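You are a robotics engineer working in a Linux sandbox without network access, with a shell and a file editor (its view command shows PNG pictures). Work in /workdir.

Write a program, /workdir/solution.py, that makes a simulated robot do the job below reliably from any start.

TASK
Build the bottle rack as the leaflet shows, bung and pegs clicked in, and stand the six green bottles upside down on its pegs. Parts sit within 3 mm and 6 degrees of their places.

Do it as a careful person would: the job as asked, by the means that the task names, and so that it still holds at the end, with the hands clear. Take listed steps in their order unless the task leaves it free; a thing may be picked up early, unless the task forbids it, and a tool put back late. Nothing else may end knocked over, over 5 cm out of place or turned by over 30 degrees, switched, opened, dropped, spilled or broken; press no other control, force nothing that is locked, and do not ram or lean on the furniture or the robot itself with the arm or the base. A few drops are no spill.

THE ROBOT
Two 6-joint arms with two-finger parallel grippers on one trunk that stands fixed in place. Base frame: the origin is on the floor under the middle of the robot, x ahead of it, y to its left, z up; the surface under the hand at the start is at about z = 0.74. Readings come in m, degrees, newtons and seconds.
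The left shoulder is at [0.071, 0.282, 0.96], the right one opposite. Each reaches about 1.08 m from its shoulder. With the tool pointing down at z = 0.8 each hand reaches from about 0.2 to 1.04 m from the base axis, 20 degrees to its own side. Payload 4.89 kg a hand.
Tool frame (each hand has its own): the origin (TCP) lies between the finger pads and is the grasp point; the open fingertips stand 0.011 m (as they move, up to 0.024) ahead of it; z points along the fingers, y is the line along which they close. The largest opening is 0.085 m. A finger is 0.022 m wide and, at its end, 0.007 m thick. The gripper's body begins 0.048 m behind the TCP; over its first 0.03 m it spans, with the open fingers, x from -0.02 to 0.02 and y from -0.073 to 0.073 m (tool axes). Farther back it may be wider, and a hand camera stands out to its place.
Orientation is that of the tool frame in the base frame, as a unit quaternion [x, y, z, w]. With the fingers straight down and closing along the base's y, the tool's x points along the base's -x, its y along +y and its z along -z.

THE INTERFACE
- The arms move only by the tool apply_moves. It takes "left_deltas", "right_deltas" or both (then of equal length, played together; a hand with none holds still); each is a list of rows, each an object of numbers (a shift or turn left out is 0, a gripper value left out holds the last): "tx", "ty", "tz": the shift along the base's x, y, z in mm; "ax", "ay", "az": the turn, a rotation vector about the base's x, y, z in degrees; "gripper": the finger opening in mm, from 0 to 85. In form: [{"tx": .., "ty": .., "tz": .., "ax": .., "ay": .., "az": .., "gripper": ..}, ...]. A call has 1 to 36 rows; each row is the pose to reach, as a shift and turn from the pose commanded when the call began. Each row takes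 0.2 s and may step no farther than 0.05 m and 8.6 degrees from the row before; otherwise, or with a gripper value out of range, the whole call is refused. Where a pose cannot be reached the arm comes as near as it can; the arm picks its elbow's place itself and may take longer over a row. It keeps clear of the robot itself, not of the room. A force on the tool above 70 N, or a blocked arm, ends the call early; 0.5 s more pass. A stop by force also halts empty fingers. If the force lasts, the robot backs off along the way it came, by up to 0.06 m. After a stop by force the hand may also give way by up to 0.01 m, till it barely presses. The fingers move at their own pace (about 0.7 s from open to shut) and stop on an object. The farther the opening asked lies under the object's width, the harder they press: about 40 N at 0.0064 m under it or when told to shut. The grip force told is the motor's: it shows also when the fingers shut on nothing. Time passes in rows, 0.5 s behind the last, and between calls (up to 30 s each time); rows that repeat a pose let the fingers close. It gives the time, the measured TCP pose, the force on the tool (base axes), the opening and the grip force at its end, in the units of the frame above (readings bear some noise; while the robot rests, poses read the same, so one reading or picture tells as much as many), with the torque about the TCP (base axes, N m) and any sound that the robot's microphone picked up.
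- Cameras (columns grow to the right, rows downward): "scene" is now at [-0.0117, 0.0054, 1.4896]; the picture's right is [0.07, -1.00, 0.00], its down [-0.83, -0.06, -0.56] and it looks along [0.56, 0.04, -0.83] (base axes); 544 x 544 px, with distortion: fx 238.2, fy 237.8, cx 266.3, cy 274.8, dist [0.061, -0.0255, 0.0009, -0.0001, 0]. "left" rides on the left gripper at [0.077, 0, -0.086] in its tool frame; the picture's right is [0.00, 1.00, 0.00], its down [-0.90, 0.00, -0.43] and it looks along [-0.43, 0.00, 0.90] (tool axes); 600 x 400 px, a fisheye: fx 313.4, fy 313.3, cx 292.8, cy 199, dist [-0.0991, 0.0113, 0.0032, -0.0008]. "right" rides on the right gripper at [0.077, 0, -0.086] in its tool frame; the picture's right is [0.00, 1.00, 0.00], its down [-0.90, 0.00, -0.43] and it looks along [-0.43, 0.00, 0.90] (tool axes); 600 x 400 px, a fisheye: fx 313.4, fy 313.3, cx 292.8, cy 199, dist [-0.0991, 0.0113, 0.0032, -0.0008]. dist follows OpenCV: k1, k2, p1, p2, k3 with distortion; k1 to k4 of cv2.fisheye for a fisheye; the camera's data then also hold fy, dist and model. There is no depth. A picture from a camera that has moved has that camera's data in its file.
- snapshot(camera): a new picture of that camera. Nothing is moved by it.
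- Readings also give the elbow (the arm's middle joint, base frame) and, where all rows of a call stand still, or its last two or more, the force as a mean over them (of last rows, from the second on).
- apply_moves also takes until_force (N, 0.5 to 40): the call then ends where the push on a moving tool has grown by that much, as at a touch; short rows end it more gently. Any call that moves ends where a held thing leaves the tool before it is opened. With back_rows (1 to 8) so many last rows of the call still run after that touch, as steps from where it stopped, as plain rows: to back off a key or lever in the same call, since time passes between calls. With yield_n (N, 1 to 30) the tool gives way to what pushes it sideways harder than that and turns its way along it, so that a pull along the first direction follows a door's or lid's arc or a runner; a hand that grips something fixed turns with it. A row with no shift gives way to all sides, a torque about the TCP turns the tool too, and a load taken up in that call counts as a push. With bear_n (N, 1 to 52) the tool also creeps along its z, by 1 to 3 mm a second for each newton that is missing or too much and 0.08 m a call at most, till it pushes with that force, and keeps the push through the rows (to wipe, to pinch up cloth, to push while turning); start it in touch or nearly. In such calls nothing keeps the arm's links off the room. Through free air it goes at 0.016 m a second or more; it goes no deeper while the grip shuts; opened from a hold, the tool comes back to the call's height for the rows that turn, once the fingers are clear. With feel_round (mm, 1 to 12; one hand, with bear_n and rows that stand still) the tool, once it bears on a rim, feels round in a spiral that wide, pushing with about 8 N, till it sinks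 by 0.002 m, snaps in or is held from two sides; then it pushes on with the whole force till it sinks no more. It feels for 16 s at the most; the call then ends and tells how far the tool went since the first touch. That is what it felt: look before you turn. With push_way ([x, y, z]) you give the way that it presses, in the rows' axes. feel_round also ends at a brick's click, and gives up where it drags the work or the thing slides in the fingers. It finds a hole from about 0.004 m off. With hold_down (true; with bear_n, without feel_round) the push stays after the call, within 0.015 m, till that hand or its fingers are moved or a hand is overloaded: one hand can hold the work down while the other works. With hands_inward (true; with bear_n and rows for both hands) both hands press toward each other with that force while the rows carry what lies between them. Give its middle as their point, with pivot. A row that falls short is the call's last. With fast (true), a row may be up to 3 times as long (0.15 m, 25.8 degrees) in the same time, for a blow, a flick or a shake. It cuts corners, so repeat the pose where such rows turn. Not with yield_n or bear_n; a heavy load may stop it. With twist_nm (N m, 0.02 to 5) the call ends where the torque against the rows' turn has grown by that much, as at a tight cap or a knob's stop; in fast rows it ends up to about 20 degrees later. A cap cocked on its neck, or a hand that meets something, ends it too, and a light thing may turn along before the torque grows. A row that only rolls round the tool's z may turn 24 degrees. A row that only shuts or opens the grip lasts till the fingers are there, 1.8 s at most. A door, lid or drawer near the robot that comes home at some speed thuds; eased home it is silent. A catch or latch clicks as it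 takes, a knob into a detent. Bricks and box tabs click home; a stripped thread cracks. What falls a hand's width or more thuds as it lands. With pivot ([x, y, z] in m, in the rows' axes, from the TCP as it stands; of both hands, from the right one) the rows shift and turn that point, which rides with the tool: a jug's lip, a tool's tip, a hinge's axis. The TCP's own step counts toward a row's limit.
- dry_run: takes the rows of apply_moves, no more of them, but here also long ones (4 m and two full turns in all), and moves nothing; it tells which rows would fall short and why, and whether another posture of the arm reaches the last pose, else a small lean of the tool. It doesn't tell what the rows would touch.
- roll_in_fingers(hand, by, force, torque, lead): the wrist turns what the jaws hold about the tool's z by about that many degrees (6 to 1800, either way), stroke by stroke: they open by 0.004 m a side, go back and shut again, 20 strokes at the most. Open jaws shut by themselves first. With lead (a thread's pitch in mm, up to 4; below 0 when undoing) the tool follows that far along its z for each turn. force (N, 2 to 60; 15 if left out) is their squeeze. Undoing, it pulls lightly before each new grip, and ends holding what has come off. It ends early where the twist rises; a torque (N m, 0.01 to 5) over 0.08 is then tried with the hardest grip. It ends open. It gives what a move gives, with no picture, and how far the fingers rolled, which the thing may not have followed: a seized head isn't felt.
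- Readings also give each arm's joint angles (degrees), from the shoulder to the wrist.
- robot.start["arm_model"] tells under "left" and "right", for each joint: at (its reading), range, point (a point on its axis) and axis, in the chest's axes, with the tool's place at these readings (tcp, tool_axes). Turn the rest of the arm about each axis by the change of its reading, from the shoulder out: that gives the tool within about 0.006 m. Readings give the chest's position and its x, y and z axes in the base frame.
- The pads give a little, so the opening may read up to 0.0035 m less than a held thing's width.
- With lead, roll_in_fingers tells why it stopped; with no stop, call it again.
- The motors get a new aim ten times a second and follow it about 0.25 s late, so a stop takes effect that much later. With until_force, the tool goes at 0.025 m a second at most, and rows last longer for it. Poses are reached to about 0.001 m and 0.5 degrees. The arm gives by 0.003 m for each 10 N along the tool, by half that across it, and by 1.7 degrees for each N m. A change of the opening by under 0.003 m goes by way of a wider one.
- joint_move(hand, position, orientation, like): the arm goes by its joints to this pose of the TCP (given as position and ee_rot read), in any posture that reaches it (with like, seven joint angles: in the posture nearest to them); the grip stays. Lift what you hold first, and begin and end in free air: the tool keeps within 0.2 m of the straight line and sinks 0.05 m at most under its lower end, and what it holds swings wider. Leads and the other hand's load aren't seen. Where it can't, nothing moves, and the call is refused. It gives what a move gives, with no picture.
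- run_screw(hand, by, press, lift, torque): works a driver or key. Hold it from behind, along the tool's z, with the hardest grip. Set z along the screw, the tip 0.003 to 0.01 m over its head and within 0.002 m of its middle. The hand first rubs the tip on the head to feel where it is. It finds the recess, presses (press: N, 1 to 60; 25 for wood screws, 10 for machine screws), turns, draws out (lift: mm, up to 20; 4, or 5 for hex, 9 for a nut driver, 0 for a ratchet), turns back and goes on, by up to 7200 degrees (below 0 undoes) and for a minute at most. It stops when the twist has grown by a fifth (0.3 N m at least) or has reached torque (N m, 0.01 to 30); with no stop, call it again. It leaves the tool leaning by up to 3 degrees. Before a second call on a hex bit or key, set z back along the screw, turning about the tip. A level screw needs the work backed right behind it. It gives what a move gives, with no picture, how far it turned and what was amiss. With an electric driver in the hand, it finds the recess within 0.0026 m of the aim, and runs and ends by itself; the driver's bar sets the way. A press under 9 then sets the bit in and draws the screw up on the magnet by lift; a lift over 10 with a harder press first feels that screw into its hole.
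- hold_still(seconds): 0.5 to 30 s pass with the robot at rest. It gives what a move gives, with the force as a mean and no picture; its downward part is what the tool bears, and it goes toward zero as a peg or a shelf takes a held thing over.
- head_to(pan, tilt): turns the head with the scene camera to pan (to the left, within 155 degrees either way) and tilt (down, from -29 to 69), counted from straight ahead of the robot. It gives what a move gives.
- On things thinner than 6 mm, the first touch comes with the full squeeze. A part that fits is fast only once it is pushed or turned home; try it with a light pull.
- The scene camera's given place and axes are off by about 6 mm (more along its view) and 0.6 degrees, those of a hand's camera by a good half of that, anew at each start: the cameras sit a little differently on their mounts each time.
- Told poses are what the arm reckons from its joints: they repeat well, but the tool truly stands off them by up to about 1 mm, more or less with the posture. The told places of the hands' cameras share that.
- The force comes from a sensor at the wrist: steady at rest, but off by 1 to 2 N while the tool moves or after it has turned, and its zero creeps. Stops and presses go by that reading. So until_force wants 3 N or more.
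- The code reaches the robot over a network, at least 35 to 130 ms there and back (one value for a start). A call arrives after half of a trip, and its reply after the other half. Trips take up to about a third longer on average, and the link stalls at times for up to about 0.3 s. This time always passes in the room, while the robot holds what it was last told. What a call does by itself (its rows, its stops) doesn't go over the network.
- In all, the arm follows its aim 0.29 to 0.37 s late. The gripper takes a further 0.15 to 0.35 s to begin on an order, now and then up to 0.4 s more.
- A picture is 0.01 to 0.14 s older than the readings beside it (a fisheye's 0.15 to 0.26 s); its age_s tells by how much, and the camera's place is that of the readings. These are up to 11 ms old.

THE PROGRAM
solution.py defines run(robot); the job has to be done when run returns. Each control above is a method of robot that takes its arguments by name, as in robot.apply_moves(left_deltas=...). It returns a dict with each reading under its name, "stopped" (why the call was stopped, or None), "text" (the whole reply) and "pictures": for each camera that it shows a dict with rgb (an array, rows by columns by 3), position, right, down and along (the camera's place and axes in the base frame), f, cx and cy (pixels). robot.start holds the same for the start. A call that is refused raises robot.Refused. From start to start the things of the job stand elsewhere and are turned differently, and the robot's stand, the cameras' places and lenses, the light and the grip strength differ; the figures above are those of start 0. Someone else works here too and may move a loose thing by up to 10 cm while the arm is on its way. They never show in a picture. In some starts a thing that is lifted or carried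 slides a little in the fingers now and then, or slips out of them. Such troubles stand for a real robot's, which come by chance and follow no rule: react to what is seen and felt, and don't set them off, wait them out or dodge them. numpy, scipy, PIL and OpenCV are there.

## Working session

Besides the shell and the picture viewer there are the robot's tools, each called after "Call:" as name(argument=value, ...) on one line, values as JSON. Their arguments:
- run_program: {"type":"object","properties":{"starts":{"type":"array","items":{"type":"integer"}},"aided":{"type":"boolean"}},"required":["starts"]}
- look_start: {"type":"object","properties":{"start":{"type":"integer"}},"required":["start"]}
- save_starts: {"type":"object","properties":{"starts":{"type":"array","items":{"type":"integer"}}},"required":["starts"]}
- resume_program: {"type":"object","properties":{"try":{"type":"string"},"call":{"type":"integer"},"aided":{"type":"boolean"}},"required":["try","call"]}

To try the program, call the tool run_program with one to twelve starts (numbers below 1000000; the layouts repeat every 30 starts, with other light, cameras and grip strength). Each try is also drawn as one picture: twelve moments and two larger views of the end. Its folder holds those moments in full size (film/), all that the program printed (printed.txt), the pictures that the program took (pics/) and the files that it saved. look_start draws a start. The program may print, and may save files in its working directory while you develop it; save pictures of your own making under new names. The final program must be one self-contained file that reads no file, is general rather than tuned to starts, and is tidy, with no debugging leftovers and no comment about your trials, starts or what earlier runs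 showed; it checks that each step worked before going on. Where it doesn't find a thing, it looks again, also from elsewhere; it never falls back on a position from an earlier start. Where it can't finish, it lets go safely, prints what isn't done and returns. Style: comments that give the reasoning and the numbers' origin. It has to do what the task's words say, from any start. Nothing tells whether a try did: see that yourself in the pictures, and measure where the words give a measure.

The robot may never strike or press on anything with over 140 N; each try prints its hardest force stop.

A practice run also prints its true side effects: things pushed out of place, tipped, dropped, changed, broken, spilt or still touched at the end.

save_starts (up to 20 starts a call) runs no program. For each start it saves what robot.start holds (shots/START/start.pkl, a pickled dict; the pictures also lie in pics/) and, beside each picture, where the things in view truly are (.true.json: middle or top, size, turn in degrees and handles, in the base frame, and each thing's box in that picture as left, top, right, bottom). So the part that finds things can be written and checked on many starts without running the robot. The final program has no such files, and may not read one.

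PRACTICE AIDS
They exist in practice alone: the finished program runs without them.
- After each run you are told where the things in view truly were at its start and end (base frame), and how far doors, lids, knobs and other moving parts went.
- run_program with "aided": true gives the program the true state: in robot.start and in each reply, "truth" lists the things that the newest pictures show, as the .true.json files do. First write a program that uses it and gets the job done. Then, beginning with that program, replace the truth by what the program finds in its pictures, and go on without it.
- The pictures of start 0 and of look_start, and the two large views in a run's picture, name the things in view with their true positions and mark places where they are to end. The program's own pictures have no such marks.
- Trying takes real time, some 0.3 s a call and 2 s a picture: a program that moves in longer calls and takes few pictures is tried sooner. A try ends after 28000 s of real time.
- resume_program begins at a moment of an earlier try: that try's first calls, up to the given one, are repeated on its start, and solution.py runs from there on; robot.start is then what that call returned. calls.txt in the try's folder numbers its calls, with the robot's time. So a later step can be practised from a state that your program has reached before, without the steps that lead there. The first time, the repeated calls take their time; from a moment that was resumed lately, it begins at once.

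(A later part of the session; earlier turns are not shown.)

View /workdir/view/v.png

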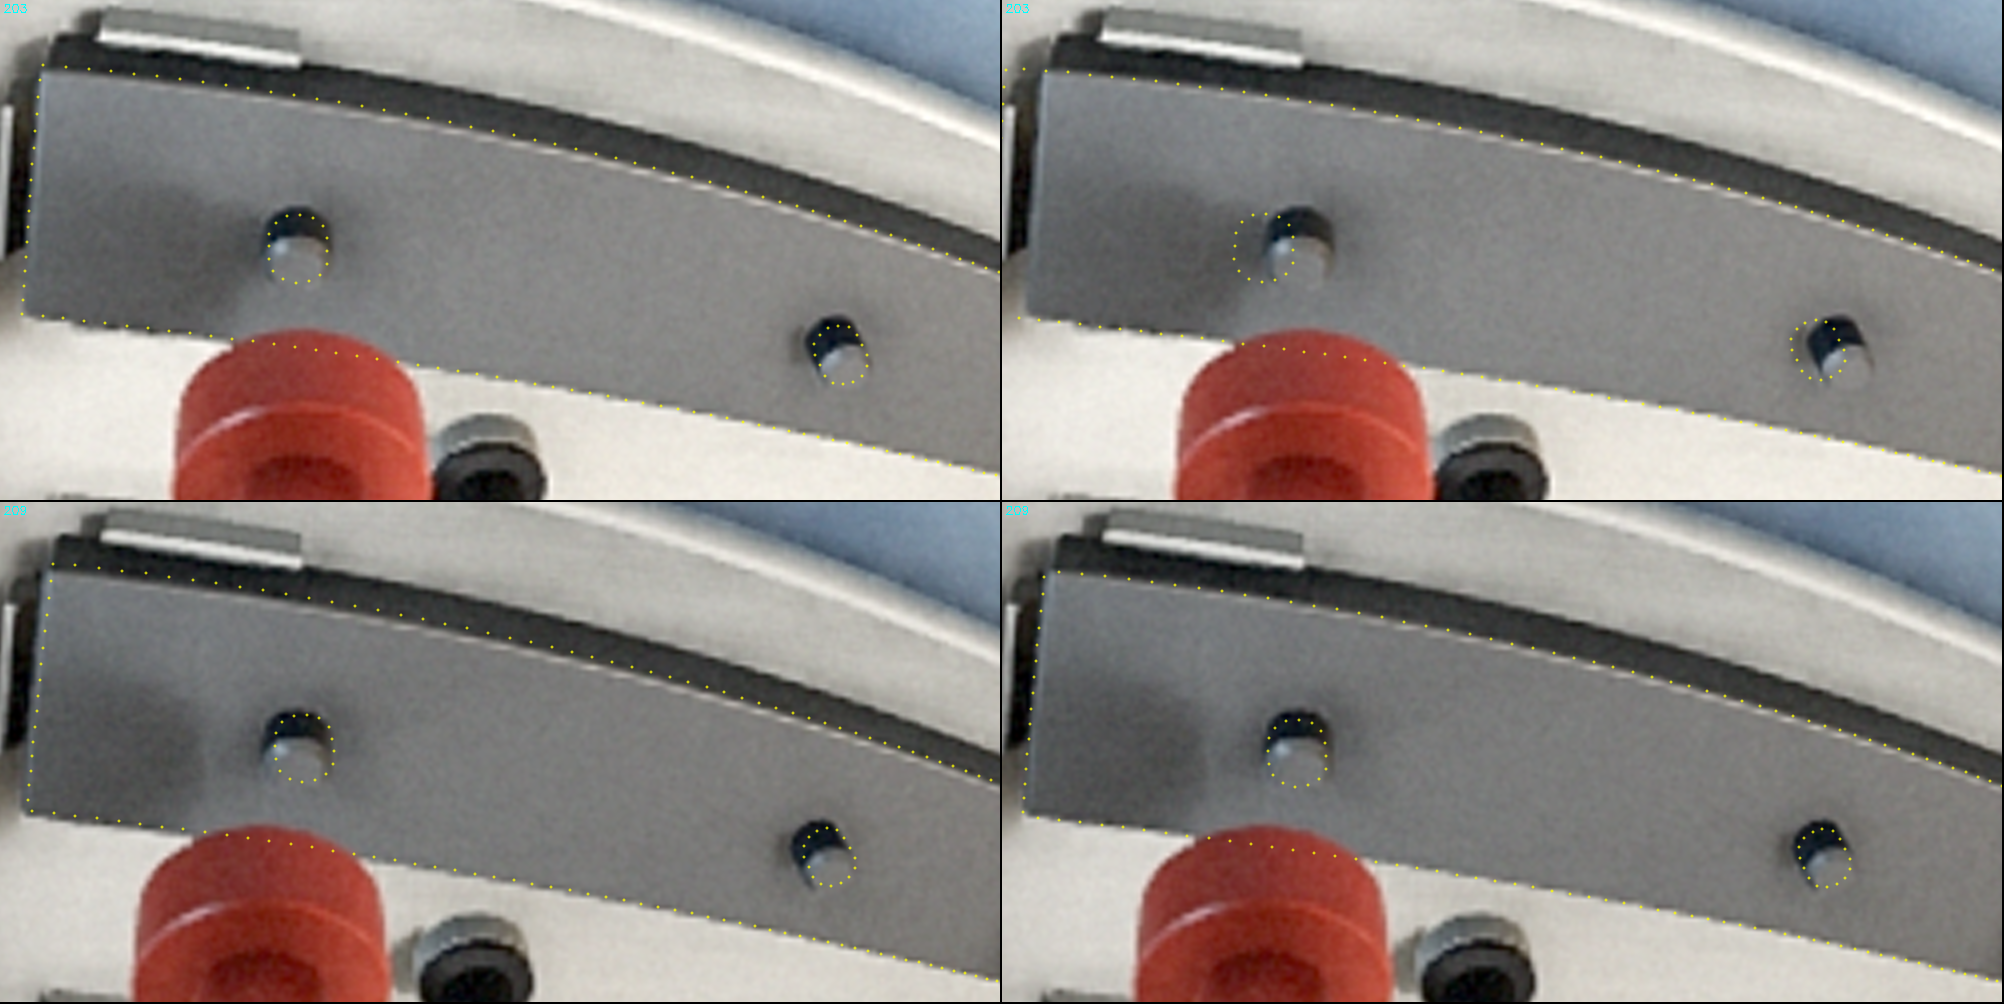

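```bash
cd /workdir && wc -l src/*.py && cat src/a_head.py src/b_things.py
```

```text
  105 src/a_head.py
  160 src/b_things.py
  416 src/c_vision.py
  253 src/e_arm.py
  256 src/f_bench.py
  392 src/g_job.py
 1582 total
"""Build the bottle rack as the leaflet shows and stand six bottles upside down on its pegs.

The leaflet's order is: bung, both rails, the pegs of the rail that lies to the left of the way from
the pan's middle to its drain, the other rail's pegs, and then the bottles, row by row in that order.

The right hand builds. The left hand lifts each bottle by its neck and holds it out level, and the
right hand takes it by its base, which turns it over without a hand having to go low among the others.
Things are found by laying their outlines on the hand cameras' pictures, and are looked at again from
just above before every grasp and every placing.

Lengths are in m and angles in degrees unless said otherwise. Sizes of things were measured in the
pictures; those of the hand come from the robot's description.
"""
import contextlib
import copy
import itertools
from collections import namedtuple

import cv2
import numpy as np
from scipy import ndimage
from scipy.spatial.distance import cdist
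from scipy.spatial.transform import Rotation

UP = np.array([0.0, 0.0, 1.0])
TABLE_Z = 0.74
FLOOR = 0.004                         # thickness of the floors of the pan and the trays
REACH = (0.25, -0.72, 1.15, 0.72)     # x0, y0, x1, y1 of what the hands can reach
CAMERA_AT = np.array([0.077, 0.0, -0.086])
CAMERA_ALONG = np.array([-0.43, 0.0, 0.903])

# Places in the pan, whose x runs from its middle to its drain, and on a rail, whose x runs along it.
DRAIN_AT = np.array([0.046, 0.0, 0.009])
BUNG_SEAT = np.array([0.046, 0.0, 0.005])
RAIL_SEATS = ((0.0, 0.052, FLOOR), (0.0, -0.052, FLOOR))
STUDS = (0.0, -0.092, 0.092)
PEG_SEAT_Z = 0.014
BOTTLE_SEAT_Z = 0.013                 # a bottle's mouth rests on the foot of its peg


class Setback(Exception):
    """A step went wrong in a way that looking again and retrying may cure."""


# Geometry


def unit(v):
    return np.asarray(v, float) / np.linalg.norm(v)


def about(axis, degrees):
    return Rotation.from_euler(axis, degrees, degrees=True).as_matrix()


def angle_between(axes, other_axes):
    return np.degrees(Rotation.from_matrix(axes @ other_axes.T).magnitude())


def heading_of(v):
    return float(np.degrees(np.arctan2(v[1], v[0])))


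def wrap(degrees, period=360.0):
    return (degrees + period / 2) % period - period / 2


def apart(a, b):
    """Distance seen from above."""
    return float(np.hypot(a[0] - b[0], a[1] - b[1]))


def square(centre, reach):
    return np.r_[centre[:2] - reach, centre[:2] + reach]


def axes_along(way):
    """Axes whose z points this way and whose y is level."""
    return about("ZY", [heading_of(way), np.degrees(np.arccos(np.clip(way[2], -1, 1)))])


def pose_at(position, yaw, slant=0.0, swing=0.0):
    """A tool pose as six numbers. From fingers straight down, the tool is slanted about its
    closing line toward the heading yaw (the camera trails behind), then swung sideways."""
    return np.r_[position, yaw, slant, swing].astype(float)


def axes_of(pose):
    return about("ZXY", [pose[3], pose[5], -pose[4]]) * [-1.0, 1.0, -1.0]


def pose_of(position, axes):
    yaw, slant = np.arctan2(-axes[0, 1], axes[1, 1]), np.arctan2(-axes[2, 0], -axes[2, 2])
    return pose_at(position, *np.degrees([yaw, slant, np.arcsin(np.clip(axes[2, 1], -1, 1))]))


def shifted(pose, by):
    return pose + np.r_[by, 0, 0, 0]


def clearance(spheres, others, slack=0.0):
    """Least distance between two sets of spheres, given as rows (x, y, z, radius),
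    if the others may stand off sideways by the slack."""
    beside = np.maximum(cdist(spheres[:, :2], others[:, :2]) - slack, 0)
    return float((np.hypot(beside, spheres[:, 2:3] - others[:, 2]) - spheres[:, 3:] - others[:, 3]).min(initial=1))


# The things


def turned_piece(profile, x=0.0):
    """Points on a convex solid of revolution, from (radius, height) pairs in mm."""
    angles = np.linspace(0, 2 * np.pi, 24, endpoint=False)
    return np.array([(x + r * np.cos(a) / 1000, r * np.sin(a) / 1000, z / 1000) for r, z in profile for a in angles])


def plate(length, width, z, corner=0.0):
    """Points round a level rectangle with rounded corners."""
    return np.vstack([turned_piece([(corner * 1000, 0)]) + (x * (length / 2 - corner), y * (width / 2 - corner), z)
                      for x in (1, -1) for y in (1, -1)])


class Kind:
    """A kind of thing: the cue that sets it off in a picture, the match that a true one exceeds, its
    outline as convex pieces above the middle of its foot, spheres (x, y, z, radius) that cover it, and
    the faces that show instead of that outline when its y points up, it is upside down, or its y points down."""

    def __init__(self, name, cue, least_match, pieces, spheres, faces=()):
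        self.name, self.cue, self.least_match, self.faces = name, cue, least_match, faces
        self.pieces, self.points, self.spheres = pieces, np.vstack([*pieces, *faces]), np.reshape(spheres, (-1, 4))
        self.radius, self.height = self.points[:, 1].max(), self.points[:, 2].max()


PAN = Kind("pan", "light", 0.7, [plate(0.2965, 0.200, 0.0175, 0.016)],
           [(0.146 * x, 0.098 * y, 0.014, 0.004) for run in np.linspace(-1, 1, 35)
            for x, y in ((run, 1), (run, -1), (1, run), (-1, run))]
           + [(x, y, z, 0.004) for x, y, z in turned_piece([(8, 5)], DRAIN_AT[0])[::2]])      # the drain's collar
DRAIN = Kind("drain", "dark", 0.4, [turned_piece([(6.8, 0)])], [])
RAIL = Kind("rail", "plain", 0.5,
            [plate(0.2633, 0.0451, 0.0132)] + [turned_piece([(4.2, 15.5), (4.2, 21)], x) for x in STUDS],
            [(x, y, 0.007, 0.007) for x in np.linspace(-0.125, 0.125, 29) for y in (-0.017, 0, 0.017)]
            + [(x, 0, 0.018, 0.005) for x in STUDS],
            [plate(0.2633, 0.0128, 0.0225)[:, [0, 2, 1]] + UP * 0.007, plate(0.2633, 0.0451, 0.0005),
             plate(0.2633, 0.0128, -0.0225)[:, [0, 2, 1]] + UP * 0.007])
BUNG = Kind("bung", "dark", 0.5,
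            [turned_piece([(5, 0), (6.5, 2), (6.5, 7)]), turned_piece([(11, 6.5), (10.8, 9.5)]),
             turned_piece([(6, 10), (6, 23.2)])],
            [(0, 0, 0.0105, 0.011), (0, 0, 0.018, 0.007)])
PEG = Kind("peg", "red", 0.45,
           [turned_piece([(14.6, 0.3), (14.7, 11.6)]), turned_piece([(7.1, 11), (7.1, 66), (3, 79.2)])],
           [(0, 0, 0.010, 0.016)] + [(0, 0, z, 0.008) for z in (0.03, 0.04, 0.05, 0.06, 0.072)])
BOTTLE = Kind("bottle", "green", 0.45,
              [turned_piece([(24.5, 1), (26.6, 3), (26.8, 86), (24.8, 96), (20, 106), (13, 118)]),
               turned_piece([(12.7, 118), (12.4, 149.5)])],
              [(0, 0, z, 0.029) for z in (0.025, 0.045, 0.07, 0.09)] + [(0, 0, z, 0.016) for z in (0.12, 0.138)]
              + [(x, y, 0.012, 0.015) for x in (0.011, -0.011) for y in (0.011, -0.011)])
# An A3 sheet that leans back by 22 degrees on a tent-shaped stand.
LEAFLET = Kind("leaflet", "light", 0.65, [(plate(0.297, 0.42, 0) + (0.1485, 0, 0)) @ about("y", 68)],
               [(0.11 + side * (0.088 - 0.4 * z), y, z, 0.024) for side in (1, -1)
                for y in np.linspace(-0.19, 0.19, 13) for z in np.linspace(0.01, 0.26, 9)])
PADS = Kind("open finger pads", "edge", 0.7,
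            [np.vstack([plate(0.022, 0.0375, side * y, 0.004)[:, [0, 2, 1]] for y in (0.0425, 0.0493)])
             + UP * (0.011 - 0.0375 / 2) for side in (1, -1)], [])
ROUND = (BUNG, PEG, BOTTLE)


class Thing:
    """Where a thing is believed to be: the middle of its foot, and its axes."""

    def __init__(self, kind, foot, axes=np.eye(3)):
        self.kind, self.foot, self.axes = kind, np.array(foot, float), axes
        self.match = self.seen = 0.0
        self.lost = False           # it has left the fingers and has not been seen since
        self.tumbled = False        # it may lie in any way, which takes a close look to tell

    def at(self, local):
        return self.foot + np.asarray(local) @ self.axes.T

    def along(self, height):
        return self.at(UP * height)

    @property
    def middle(self):
        return self.along(self.kind.height / 2)

    @property
    def yaw(self):
        return heading_of(self.axes[:, 0])

    @property
    def tilt(self):
        return float(np.degrees(np.arccos(np.clip(self.axes[2, 2], -1, 1))))

    @property
    def lowest(self):
        return self.at(self.kind.points)[:, 2].min()

    @property
    def convincing(self):
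        return self.match > self.kind.least_match

    @property
    def certain(self):
        return self.match > self.kind.least_match + 0.15

    def pieces(self):
        pieces, faces = self.kind.pieces, self.kind.faces
        if faces and self.tilt > 50:
            pieces = [faces[1]] if self.tilt > 130 else [faces[0 if self.axes[2, 1] > 0 else 2]] + pieces[1:]
        return [self.at(piece) for piece in pieces]

    def spheres(self):
        return np.c_[self.at(self.kind.spheres[:, :3]), self.kind.spheres[:, 3]]

    def carried(self, origin, axes):
        """The thing as seen from outside the frame (origin, axes) in which it is given."""
        return Thing(self.kind, origin + axes @ self.foot, axes @ self.axes)

    def relative_to(self, origin, axes):
        return self.carried(-axes.T @ origin, axes.T)

    def turned(self, turn, pivot):
        return self.carried(pivot - turn @ pivot, turn)

    def put_on(self, point):
        """The thing as it is turned now, with its middle over the point and resting at its height."""
        return Thing(self.kind, self.foot + point - np.r_[self.middle[:2], self.lowest], self.axes)

    def become(self, other):
        self.foot, self.axes, self.lost = other.foot, other.axes, False


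def spheres_of(things):
    return np.vstack([np.empty((0, 4))] + [thing.spheres() for thing in things])


def fingertip(gap):
    """How far the fingertips stand ahead of the TCP: they swing on 57 mm links,
    from 24 mm when shut to 11 mm when fully open."""
    return 0.024 - 0.057 + np.sqrt(0.057 ** 2 - (gap / 2 - 0.005) ** 2)


def hand_pieces(gap):
    """What a hand's camera sees of it, as convex pieces in the tool frame: fingers, links and palm."""
    tip, half = fingertip(gap), gap / 2
    outlines = [(0.0115, [(half, tip), (half + 0.008, tip), (half + 0.014, tip - 0.018),
                          (half + 0.014, tip - 0.04), (half, tip - 0.04)]),
                (0.019, [(half + 0.001, tip - 0.038), (half + 0.034, tip - 0.038), (0.075, -0.07),
                         (0.075, -0.085), (0.006, -0.085)]),
                (0.021, [(0, -0.055), (0.03, -0.055), (0.03, -0.085), (0, -0.085)])]
    return [np.array([(x, side * y, z) for y, z in outline for x in (depth, -depth)])
            for depth, outline in outlines for side in (1, -1)]


def hand_spheres(gap):
    """Spheres that cover a hand, in the tool frame: camera, body, and then the fingers with their links."""
    tip, half = fingertip(gap), gap / 2
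    spheres = [(0.082, 0, -0.100, 0.020), (0.055, 0, -0.115, 0.014), (-0.042, 0, -0.104, 0.026),
               (0, 0, -0.075, 0.028), (0, 0, -0.115, 0.040), (0, 0, -0.160, 0.042), (0, 0, -0.200, 0.042)]
    for side in (1, -1):
        spheres += [(x, side * (half + 0.004), tip - 0.004, 0.004) for x in (0.0075, 0, -0.0075)]
        spheres += [(x, side * (half + 0.005), tip - back, 0.007) for x in (0.005, -0.005) for back in (0.016, 0.029)]
        spheres += [(0, side * (half + 0.017), tip - 0.052, 0.017),
                    (0, side * (half / 2 + 0.037), -0.054, 0.017), (0, side * 0.055, -0.078, 0.018)]
    return np.array(spheres)
```

```bash
cd /workdir && cat src/c_vision.py
```

```text
# Seeing


def ramp(values, low, high):
    return np.clip((values - low) / (high - low), 0, 1)


def sample(image, pixels):
    """Bilinear lookup at a rows-by-columns array of pixel places; zero outside the picture."""
    return cv2.remap(image, pixels.astype(np.float32), None, cv2.INTER_LINEAR)


class View:
    """One picture of a hand's camera, with its place and the cue maps derived from it."""

    def __init__(self, picture, tcp, tool_axes, gap):
        self.tool = tcp, tool_axes
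        self.origin = np.array(picture["position"])
        self.axes = np.array([picture[name] for name in ("right", "down", "along")]).T
        self.told = tool_axes.T @ (self.origin - tcp), tool_axes.T @ self.axes
        self.focal = np.array([picture["f"], picture["fy"]])
        self.centre = np.array([picture["cx"], picture["cy"]])
        self.distortion = np.r_[np.array(picture["dist"])[::-1], 1.0]
        self.hand = [tcp + piece @ tool_axes.T for piece in hand_pieces(gap)]
        # Ratios of colours do not change with exposure; the 12 keeps the grain out of black.
        self.image = cv2.GaussianBlur(np.float32(picture["rgb"]), (0, 0), 0.7) + 12
        red, green, blue = np.log(self.image).transpose(2, 0, 1)
        # Warm or cool light leaves this measure alone: glass has 0.45, pegs -0.45, all else within 0.1 of zero.
        greenness = green - (red + blue) / 2
        # This one it shifts, so the table's blue is told halfway between the brightest parts and the bluest.
        blueness = blue - red
        divide = (np.median(blueness[green >= np.percentile(green, 90)]) + np.percentile(blueness, 92)) / 2
        # Counting blueness as brightness sets the black bung off from the table as well as from a tray.
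        # From close by, the bung and its shadow span up to 80 pixels.
        darkness = cv2.morphologyEx(blue + blueness, cv2.MORPH_BLACKHAT, np.ones((81, 81), np.uint8))
        self.cues = {"red": ramp(-greenness, 0.12, 0.35),
                     "green": ramp(np.minimum(greenness, green - blue), 0.1, 0.25),
                     "blue": np.float32(blueness > divide),
                     "dark": ramp(darkness, 0.5, 1.0) * ramp(np.maximum(red, green) - blue, 0.5, 0.3)}

    def calibrate(self, pads):
        """Place the camera so that the pads, which seem to stand as given in the tool frame, stand true."""
        (tcp, tool_axes), (origin, axes) = self.tool, self.told
        self.origin = tcp + tool_axes @ pads.axes.T @ (origin - pads.foot)
        self.axes = tool_axes @ pads.axes.T @ axes

    def project(self, points):
        local = (points - self.origin) @ self.axes
        radius = np.hypot(local[..., 0], local[..., 1]) + 1e-9
        angle = np.minimum(np.arctan2(radius, local[..., 2]), 1.5)
        scale = angle * np.polyval(self.distortion, angle ** 2) / radius
        return self.centre + self.focal * local[..., :2] * scale[..., None]

    def faces(self, thing):
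        return unit(thing.middle - self.origin) @ self.axes[:, 2] > 0.4

    def rim(self, piece):
        """Points on a convex piece's outline, some four pixels apart, and their outward normals."""
        rays = piece - self.origin
        ahead = unit(rays.mean(0))
        across = unit(np.cross(self.axes[:, 1], ahead))
        flat = rays @ np.c_[across, np.cross(ahead, across)] / np.maximum(rays @ ahead, 1e-3)[:, None]
        corners = piece[cv2.convexHull(np.float32(flat), returnPoints=False)[:, 0]]
        sides = np.roll(corners, -1, 0) - corners
        normals = np.cross(sides, corners - self.origin)
        sizes = np.linalg.norm(normals, axis=1) + 1e-12
        ends = np.r_[0, np.cumsum(self.focal[0] * sizes / ((corners + sides / 2 - self.origin) ** 2).sum(1))]
        count = int(np.clip(ends[-1] / 4, 16, 400))
        place = np.interp((np.arange(count) + 0.5) * ends[-1] / count, ends, np.arange(len(ends)))
        side = place.astype(int)
        return corners[side] + (place - side)[:, None] * sides[side], (normals / sizes[:, None])[side]

    def cover(self, pieces):
        mask = np.zeros(self.image.shape[:2], np.float32)
        for piece in pieces:
            cv2.fillPoly(mask, [np.int32(self.project(self.rim(piece)[0]) * 16)], 1.0, shift=4)
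        return mask

    def silhouette(self, things):
        return self.cover([piece for thing in things if self.faces(thing) for piece in thing.pieces()])

    def clear(self, things):
        """Where the picture shows something other than the lens's border, the hand and these things."""
        lens = np.zeros(self.image.shape[:2], np.float32)
        cv2.circle(lens, tuple(int(c) for c in self.centre), int(0.98 * self.focal[0]), 1.0, -1)
        free = lens * (1 - self.cover(self.hand)) * (1 - self.silhouette(things))
        return cv2.erode(free, np.ones((5, 5), np.uint8), borderValue=0)

    def clear_for(self, thing, others):
        """Where nothing hides the thing or, being of its kind, blends with it."""
        def in_the_way(other):
            if other.kind not in ROUND:
                return other.foot[2] > thing.foot[2] + 0.008
            nearer = np.linalg.norm(other.middle - self.origin) < np.linalg.norm(thing.middle - self.origin)
            return nearer or other.kind is thing.kind or thing.kind not in ROUND
        return self.clear(filter(in_the_way, others))

    def colour_in(self, thing, clear):
        """How many of the thing's pixels show its colour, and how many are in sight."""
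        inside = self.silhouette([thing]) * clear
        return np.array([(inside * self.cues[thing.kind.cue]).sum(), inside.sum()])

    def lacks(self, thing, others):
        """Whether a bung, peg or bottle is plainly not where it is believed to be."""
        clear = self.clear_for(thing, others)
        coloured, in_sight = self.colour_in(thing, clear)
        return sample(clear, self.project(thing.spheres()[None, :, :3])).mean() > 0.5 and coloured < 0.35 * in_sight

    def edges(self, thing, clear, reach):
        """For each visible point of the thing's outline: its place, its normal, a pixel's size there, how
        much the picture looks like that outline at each pixel step along the normal, whether it is a
        telltale, and its share of the whole outline."""
        rims = [self.rim(piece) for piece in thing.pieces()]
        points, normals = (np.vstack(part) for part in zip(*rims))
        # Any two parallel edges look like a rail; only its studs tell or, if they are hidden, its ends.
        studs, ends = np.arange(len(points)) >= len(rims[0][0]), np.abs(normals @ thing.axes[:, 0]) > 0.3
        telltale = (studs if studs.any() else ends) & (thing.kind is RAIL)
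        pixel = np.linalg.norm(points - self.origin, axis=1) / self.focal[0]
        steps = np.arange(-reach - 8, reach + 9)
        pixels = self.project(points[:, None] + steps[:, None] * (normals * pixel[:, None])[:, None])
        cue, colour = thing.kind.cue, sample(self.image, pixels)
        rise = np.gradient(colour, axis=1) / (colour.mean((1, 2), keepdims=True) + 1)
        # The divisors are the relative change per pixel that counts as half an edge; grain makes 0.01.
        if cue == "dark":
            contrast = np.maximum(rise[..., 2], 0) / 0.14
        elif cue == "light":
            contrast = np.maximum(-rise[..., 0], 0) / 0.07
        else:
            contrast = np.abs(rise).max(2) / 0.05
        response = contrast ** 2 / (1 + contrast ** 2)
        # Thinning puts a strong edge, which saturates over several pixels, at its steepest place.
        steepest = ndimage.maximum_filter1d(contrast, 3, axis=1)
        response *= (contrast / (steepest + 1e-6)) ** 3
        if cue == "plain":
            # A rail's top is featureless, so an edge that lies beyond another belongs to its shadow.
            passed = np.maximum.accumulate(response * (contrast >= steepest), axis=1)
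            response[~studs, 2:] *= 1 - passed[~studs, :-2]
        elif cue in ("red", "green"):
            # Glass mirrors its surroundings where the view grazes it, so other edges count too, but less.
            fading = ramp(-np.gradient(sample(self.cues[cue], pixels), axis=1), 0.05, 0.4)
            response = np.maximum(fading, response * (0.6 if cue == "green" else 0.35))
        free = sample(clear, pixels)
        outer = np.ones(len(points), bool)
        if thing.kind in ROUND:
            outer = sample(self.silhouette([thing]), pixels)[:, steps == 2].ravel() < 0.5
        shown = outer & (free[:, steps == 0].ravel() > 0.5)
        parts = points, normals, pixel, (response * free)[:, 8:-8], telltale, outer / max(outer.sum(), 1)
        return [part[shown] for part in parts]


def fit(guess, views, spread, others=(), blur=4.0, pivot=None, frame=np.eye(3)):
    """Move a thing's model until its outline lies on the pictures' edges. The spread says how far
    the guess may be off: mm along and degrees about the frame's axes. Edges attract from about blur
    pixels at first, and from one pixel in the end. The result tells how many whole outlines were in
    sight (seen), and how well edges and colour agree with them (match, 0 to 1)."""
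    pivot = guess.middle if pivot is None else pivot
    scale = np.r_[np.array(spread[:3]) / 1000, np.radians(spread[3:])]
    views = [view for view in views if view.faces(guess)]
    clears = [view.clear_for(guess, others) for view in views]
    change, thing = np.zeros(7), Thing(guess.kind, guess.foot, guess.axes)
    if not views:
        return thing
    for width in np.geomspace(blur, 1.0, 4).tolist() + [1.0]:
        reach = int(2.5 * width + 2)
        steps = np.arange(-reach, reach + 1)
        found = [view.edges(thing, clear, reach) for view, clear in zip(views, clears)]
        points, normals, pixel, response, telltale, share = (np.concatenate(part) for part in zip(*found))
        # The seventh unknown lets the outline swell by half a pixel or so, as glare and blur make it do.
        slope = np.c_[np.c_[normals @ frame, np.cross(points - pivot, normals) @ frame] * scale / pixel[:, None],
                      np.full(len(points), 0.5)]
        offset = slope[:, :6] @ change[:6]
        for _ in range(5):
            pull = response * np.exp(-0.5 * ((steps - (slope @ change - offset)[:, None]) / width) ** 2)
            total = pull.sum(1) + 1e-9
            # Each point is good to half a pixel, but eight neighbours err alike and count as one.
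            weight = total / (total + 0.5) / (8 * 0.5 ** 2 * width)
            change = np.linalg.solve(np.eye(7) + slope.T * weight @ slope,
                                     slope.T @ (weight * (pull @ steps / total + offset)))
        turn = Rotation.from_rotvec(frame @ (change[3:6] * scale[3:])).as_matrix()
        thing = guess.carried(pivot + frame @ (change[:3] * scale[:3]) - turn @ pivot, turn)
    on_edge = ramp(pull.max(1), 0.1, 0.4)
    thing.seen, thing.match = float(share.sum()), float(on_edge[~telltale].sum() / max((~telltale).sum(), 8))
    if telltale.any():
        thing.match *= min(1.0, 0.3 + float(on_edge[telltale].mean()))
    if guess.kind.cue in views[0].cues:
        coloured, in_sight = sum(view.colour_in(thing, clear) for view, clear in zip(views, clears))
        thing.match *= float(coloured / (in_sight + 1))
    return thing


def best_fit(guesses, *arguments, **options):
    """The best of several fits; the first guess is the likeliest, so the others must do clearly better."""
    fits = [fit(guess, *arguments, **options) for guess in guesses]
    return max(fits, key=lambda thing: thing.match + 0.03 * (thing is fits[0]))


def refit(thing, view, others):
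    """Measure anew where a thing stands on what it rests on; it is found from about 10 mm off."""
    turn = 0 if thing.kind in ROUND and not 20 < thing.tilt < 160 else 6 if thing.kind in ROUND else 1
    guesses = [Thing(thing.kind, thing.foot + about("z", thing.yaw) @ (x, y, 0), thing.axes)
               for x, y in [(0, 0)] + [(x, y) for x in (0.004, -0.004) for y in (0.004, -0.004)]]
    return best_fit(guesses, [view], (3, 3, 0, 0, 0, turn), others, blur=2.5 if thing.kind is RAIL else 5)


def seeming_pads(views):
    """Where one hand's open pads seem to be in the tool frame. The camera sits some 4 mm off its told
    place, while the pads' true place is known, so this is the camera's calibration."""
    views = [copy.copy(view) for view in views]
    for view in views:
        (view.origin, view.axes), view.hand = view.told, hand_pieces(0.085)[2:]
    guesses = [Thing(PADS, (0, y, z)) for y in (0, -0.004, 0.004) for z in (0, -0.006, 0.006)]
    return best_fit(guesses, views, (4, 4, 4, 0.2, 0.2, 0.2), blur=6)


def trued_pads(pads, views, pan, others):
    """Refine that calibration. The pads are too near to tell a turn of the camera from a shift, but half a
    degree of it makes the pan seem to stand 2 mm elsewhere from each side. Solved by least squares."""
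    places, slopes = [refit(pan, view, others).foot for view in views], []
    for view in views:
        (tcp, axes), ray = view.tool, pan.foot - view.origin
        swings = np.cross(axes.T, pan.foot - tcp)
        slopes.append((swings - np.outer(swings[:, 2] / ray[2], ray)).T)
    offsets, slope = np.ravel(places - np.mean(places, 0)), np.vstack(slopes - np.mean(slopes, 0))
    # The damping is a place's error, 0.3 mm, over the likely turn, 0.35 degrees.
    turn = np.linalg.solve(slope.T @ slope + 0.05 ** 2 * np.eye(3), slope.T @ offsets)
    trued = copy.copy(pads)
    if np.abs(offsets - slope @ turn).max() < 0.0008:
        trued.axes = Rotation.from_rotvec(turn).as_matrix() @ pads.axes
    return trued


def rest(thing, views, others):
    """Put a thing on the table or on a tray's or the pan's floor, by the colour round it, or on a rail that it
    stands over. Parallax tells a height to 2 % of the distance; what is higher than that rests on something else."""
    reach = thing.kind.radius + 0.007
    ring = np.array([thing.middle + about("z", yaw) @ (reach, 0, 0) for yaw in range(0, 360, 15)])
    if thing.kind is RAIL:
        ring = thing.at([(x, y, 0) for x in np.linspace(-0.12, 0.12, 12) for y in (reach, -reach)])
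    ring[:, 2] = TABLE_Z
    votes, voters = poll(views, "blue", ring[None], [thing] + [other for other in others if other.kind in ROUND])
    floor = TABLE_Z + FLOOR * (votes.sum() < 0.4 * voters.sum())
    for rail in others:
        over = all(abs((thing.middle - rail.foot) @ rail.axes)[:2] < (0.13, 0.022))
        if over and rail.kind is RAIL and rail.tilt < 1 and (thing.kind is BUNG or thing.tilt < 1):
            floor = rail.foot[2] + PEG_SEAT_Z
    if thing.lowest - floor < 0.02 * min(np.linalg.norm(view.origin - thing.middle) for view in views):
        thing.foot = thing.foot + UP * (floor - thing.lowest)
    return thing


def grid(area, step, height):
    """Points over the area (x0, y0, x1, y1) at a height above the table."""
    x, y = np.meshgrid(np.arange(area[0], area[2], step), np.arange(area[1], area[3], step), indexing="ij")
    return np.float32(np.dstack([x, y, np.full_like(x, TABLE_Z + height)]))


def poll(views, cue, points, hiding):
    """In how many pictures each point shows the cue, and in how many it is in sight."""
    votes, voters = 0, 0
    for view in views:
        clear, pixels = view.clear(hiding), view.project(points.reshape(-1, *points.shape[-2:]))
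        votes, voters = votes + sample(view.cues[cue] * clear, pixels), voters + sample(clear, pixels)
    return votes.reshape(points.shape[:-1]), voters.reshape(points.shape[:-1])


def vote(*question):
    """The share of the pictures, counted as two at least, in which each point shows the cue."""
    votes, voters = poll(*question)
    return votes / (np.maximum(voters, 2) + 0.2)


def overlaps(thing, others, share=0.0):
    """Whether more than this share of a thing lies within others that it could be mistaken for."""
    rivals = spheres_of(other for other in others if other.kind is thing.kind or {other.kind, thing.kind} <= set(ROUND))
    depth = 0.008 if thing.kind in ROUND else 0.003
    return np.mean([clearance(sphere[None], rivals) < -depth for sphere in thing.spheres()]) > share


def peaks(score, size, least, count):
    """Up to count cells of a map, best first, that exceed the least score and top a square of this size."""
    cells = np.argwhere((score == ndimage.maximum_filter(score, size)) & (score > least))
    return sorted(map(tuple, cells), key=lambda cell: -score[cell])[:count]


def flat_guesses(kind, views, area, others, roll=0):
    """The likeliest places of a flat thing that lies with this roll. The pictures' edges are laid on a map
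    of the table, as unit complex numbers at twice their angle so that contrast does not matter, and the
    thing's outline is slid over that map at each yaw."""
    model = Thing(kind, np.zeros(3), about("x", roll))
    model = model.put_on(np.zeros(3)) if roll else model
    step, edge_height = 0.0025, model.pieces()[0][:, 2].min()
    points = grid(area, step, edge_height + FLOOR * (kind is RAIL))
    edges, voters = 0, 0
    for view in views:
        pixels = view.project(points)
        clear = sample(view.clear([other for other in others if other.kind in ROUND]), pixels)
        clear = cv2.erode(clear, np.ones((7, 7), np.uint8))
        logs = cv2.GaussianBlur(sample(np.log(view.image), pixels), (0, 0), 0.8)
        doubled = ((np.gradient(logs, axis=0) + 1j * np.gradient(logs, axis=1)) ** 2).mean(2)
        edges, voters = edges + clear * doubled / (np.abs(doubled) + 0.04 ** 2), voters + clear
    edges = edges / np.maximum(voters, 1.5)
    half = int(np.linalg.norm(kind.points[:, :2], axis=1).max() / step) + 3
    score, best_yaw = np.zeros(edges.shape), np.zeros(edges.shape)
    # The leaflet faces its reader; the others look alike after half a turn.
    for yaw in range(-45, 46, 2) if kind is LEAFLET else range(-90, 90, 2):
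        drawing = np.zeros((2 * half + 1, 2 * half + 1), np.uint8)
        for number, piece in enumerate(model.pieces()):
            hull = cv2.convexHull(np.int32(((piece @ about("z", yaw).T)[:, 1::-1] / step + half) * 16))
            cv2.fillConvexPoly(drawing, hull, 0 if number else 255, cv2.LINE_AA, shift=4)
        drawing = cv2.GaussianBlur(np.float32(drawing), (0, 0), 0.7)
        outline = (np.gradient(drawing, axis=0) + 1j * np.gradient(drawing, axis=1)) ** 2
        outline /= np.abs(outline).sum()
        agreement = sum(cv2.filter2D(np.float32(part(edges)), -1, np.float32(part(outline)),
                                     borderType=cv2.BORDER_CONSTANT) for part in (np.real, np.imag))
        best_yaw[agreement > score] = yaw
        score = np.maximum(score, agreement)
    return [model.carried(points[cell] - UP * edge_height, about("z", best_yaw[cell]))
            for cell in peaks(score, int(kind.radius / step / 2) + 1, 0.1, 6 if kind is PAN else 20)]


def fit_aslant(rail, views, others):
    """Fit a rail that may have come to lie on a rim or on another thing."""
    for rises, blur in (((0.004, 0.012, 0.020), 5), ((0,), 2.5)):
        guesses = [Thing(RAIL, rail.foot + UP * rise, rail.axes) for rise in rises]
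        rail = best_fit(guesses, views, (6, 6, 6, 10, 4, 3), others, blur=blur, frame=rail.axes)
    return rail


def find_flat(kind, views, area, others, count):
    """Up to count pans, rails or leaflets besides the others."""
    spread = {PAN: (5, 5, 0, 0, 0, 2), RAIL: (4, 4, 2, 0, 0, 2), LEAFLET: (10, 20, 0, 0, 1, 3)}[kind]
    level = sorted((fit(guess, views, spread, others, blur=2.5 if kind is RAIL else 4)
                    for guess in flat_guesses(kind, views, area, others)), key=lambda thing: -thing.match)
    found = []

    def free(things, share):
        return [thing for thing in things if not overlaps(thing, others + found, share)]

    while len(found) < count:
        best = next((thing for thing in free(level, 0) if thing.seen > 1), Thing(kind, np.zeros(3)))
        for roll in (0, 180, 90, -90) if kind is RAIL else ():
            if not best.certain:
                # A guess lies at the floor's height, so it cuts into a rail that the true one lies across.
                guesses = free(flat_guesses(kind, views, area, others, roll) if roll else level, 0.6)[:5]
                for thing in free([fit_aslant(guess, views, others) for guess in guesses], 0.15):
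                    # Without its studs in full view, a rail is easily mimicked by the rims of the trays.
                    if thing.seen > 1 and thing.match > best.match + 0.05 and (thing.certain or not roll):
                        best = thing
        if not best.convincing:
            break
        found.append(best)
    return found


def fit_fallen(kind, cloud, views, others):
    """Fit a thing that may lie in any way within a cloud of points. Tried are: upright, along the cloud's
    longest extent, and level along that of its low part, since a few pictures leave a cloud too tall."""
    low = cloud[cloud[:, 2] < cloud[:, 2].min() + kind.radius]
    lies = [(cloud, UP)]
    if kind is BUNG:
        # It is as wide as it is long. It lies on its flange and plug, on its flange and knob, or on its knob.
        lies += [(low, about("ZY", [yaw, tilt])[:, 2]) for yaw in range(0, 360, 45) for tilt in (50, 108)]
        lies += [(cloud, -UP)]
    else:
        for part, weights in ((cloud, 1), (low, (1, 1, 0))):
            longest = np.linalg.svd((part - part.mean(0)) * weights, full_matrices=False)[2][0]
            lies += [(part, longest), (part, -longest)]
    spread = (10, 10, 10, 15, 15, 15)
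    guesses = [Thing(kind, part.mean(0) - way * 0.42 * kind.height, axes_along(way)) for part, way in lies]
    thing = best_fit([fit(guess, views, spread, others, blur=8) for guess in guesses], views, spread, others)
    thing.axes = axes_along(UP if thing.tilt < 8 else thing.axes[:, 2])
    return thing


def find_round(kind, views, area, others, count):
    """Up to count bungs, pegs or bottles besides the others, standing or fallen. Points in space that
    show the thing's colour in all pictures suggest where to try its model."""
    step = kind.radius / 3
    levels = np.array([grid(area, step, z) for z in np.linspace(FLOOR + step, kind.height + 0.01, 7)])
    found = []
    while len(found) < count:
        known, candidates = others + found, []
        # The leaflet is left out with the known things, as its drawings have the real things' colours.
        votes = vote(views, kind.cue, levels, [other for other in known if other.kind not in (PAN, RAIL)])
        column = ndimage.gaussian_filter(votes.mean(0), 1)
        if kind is BUNG:
            # Shadows are dark too, but not so compact.
            column -= ndimage.gaussian_filter(column, 4)
        uprights = {cell: fit(Thing(kind, np.r_[levels[0][cell][:2], TABLE_Z + FLOOR / 2]), views, (8, 8, 5, 0, 0, 0),
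                              known) for cell in peaks(column, 9, 0.06, 10)}
        for (i, j), thing in sorted(uprights.items(), key=lambda item: -item[1].match):
            labels = ndimage.label(votes > 0.75 * votes[:, i, j].max())[0]
            near = np.linalg.norm(levels[..., :2] - levels[0, i, j, :2], axis=3) < kind.height
            cloud = levels[near & (labels == labels[:, i, j].max())]
            if thing.match < kind.least_match + 0.3 and len(cloud) > 3:
                fallen = fit_fallen(kind, cloud, views, known)
                thing = fallen if fallen.match > thing.match + 0.08 else thing
            if thing.convincing and thing.seen > 1 and not overlaps(thing, known):
                candidates.append(thing)
                if thing.certain:
                    break
        if not candidates:
            break
        found.append(max(candidates, key=lambda thing: thing.match))
    return found


def find(kind, views, area, others, count=1):
    found = (find_round if kind in ROUND else find_flat)(kind, views, area, others, count)
    return [thing if kind in (PAN, LEAFLET) else rest(thing, views, others) for thing in found]


def drain_of(pan):
    return Thing(DRAIN, pan.at(DRAIN_AT))
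```

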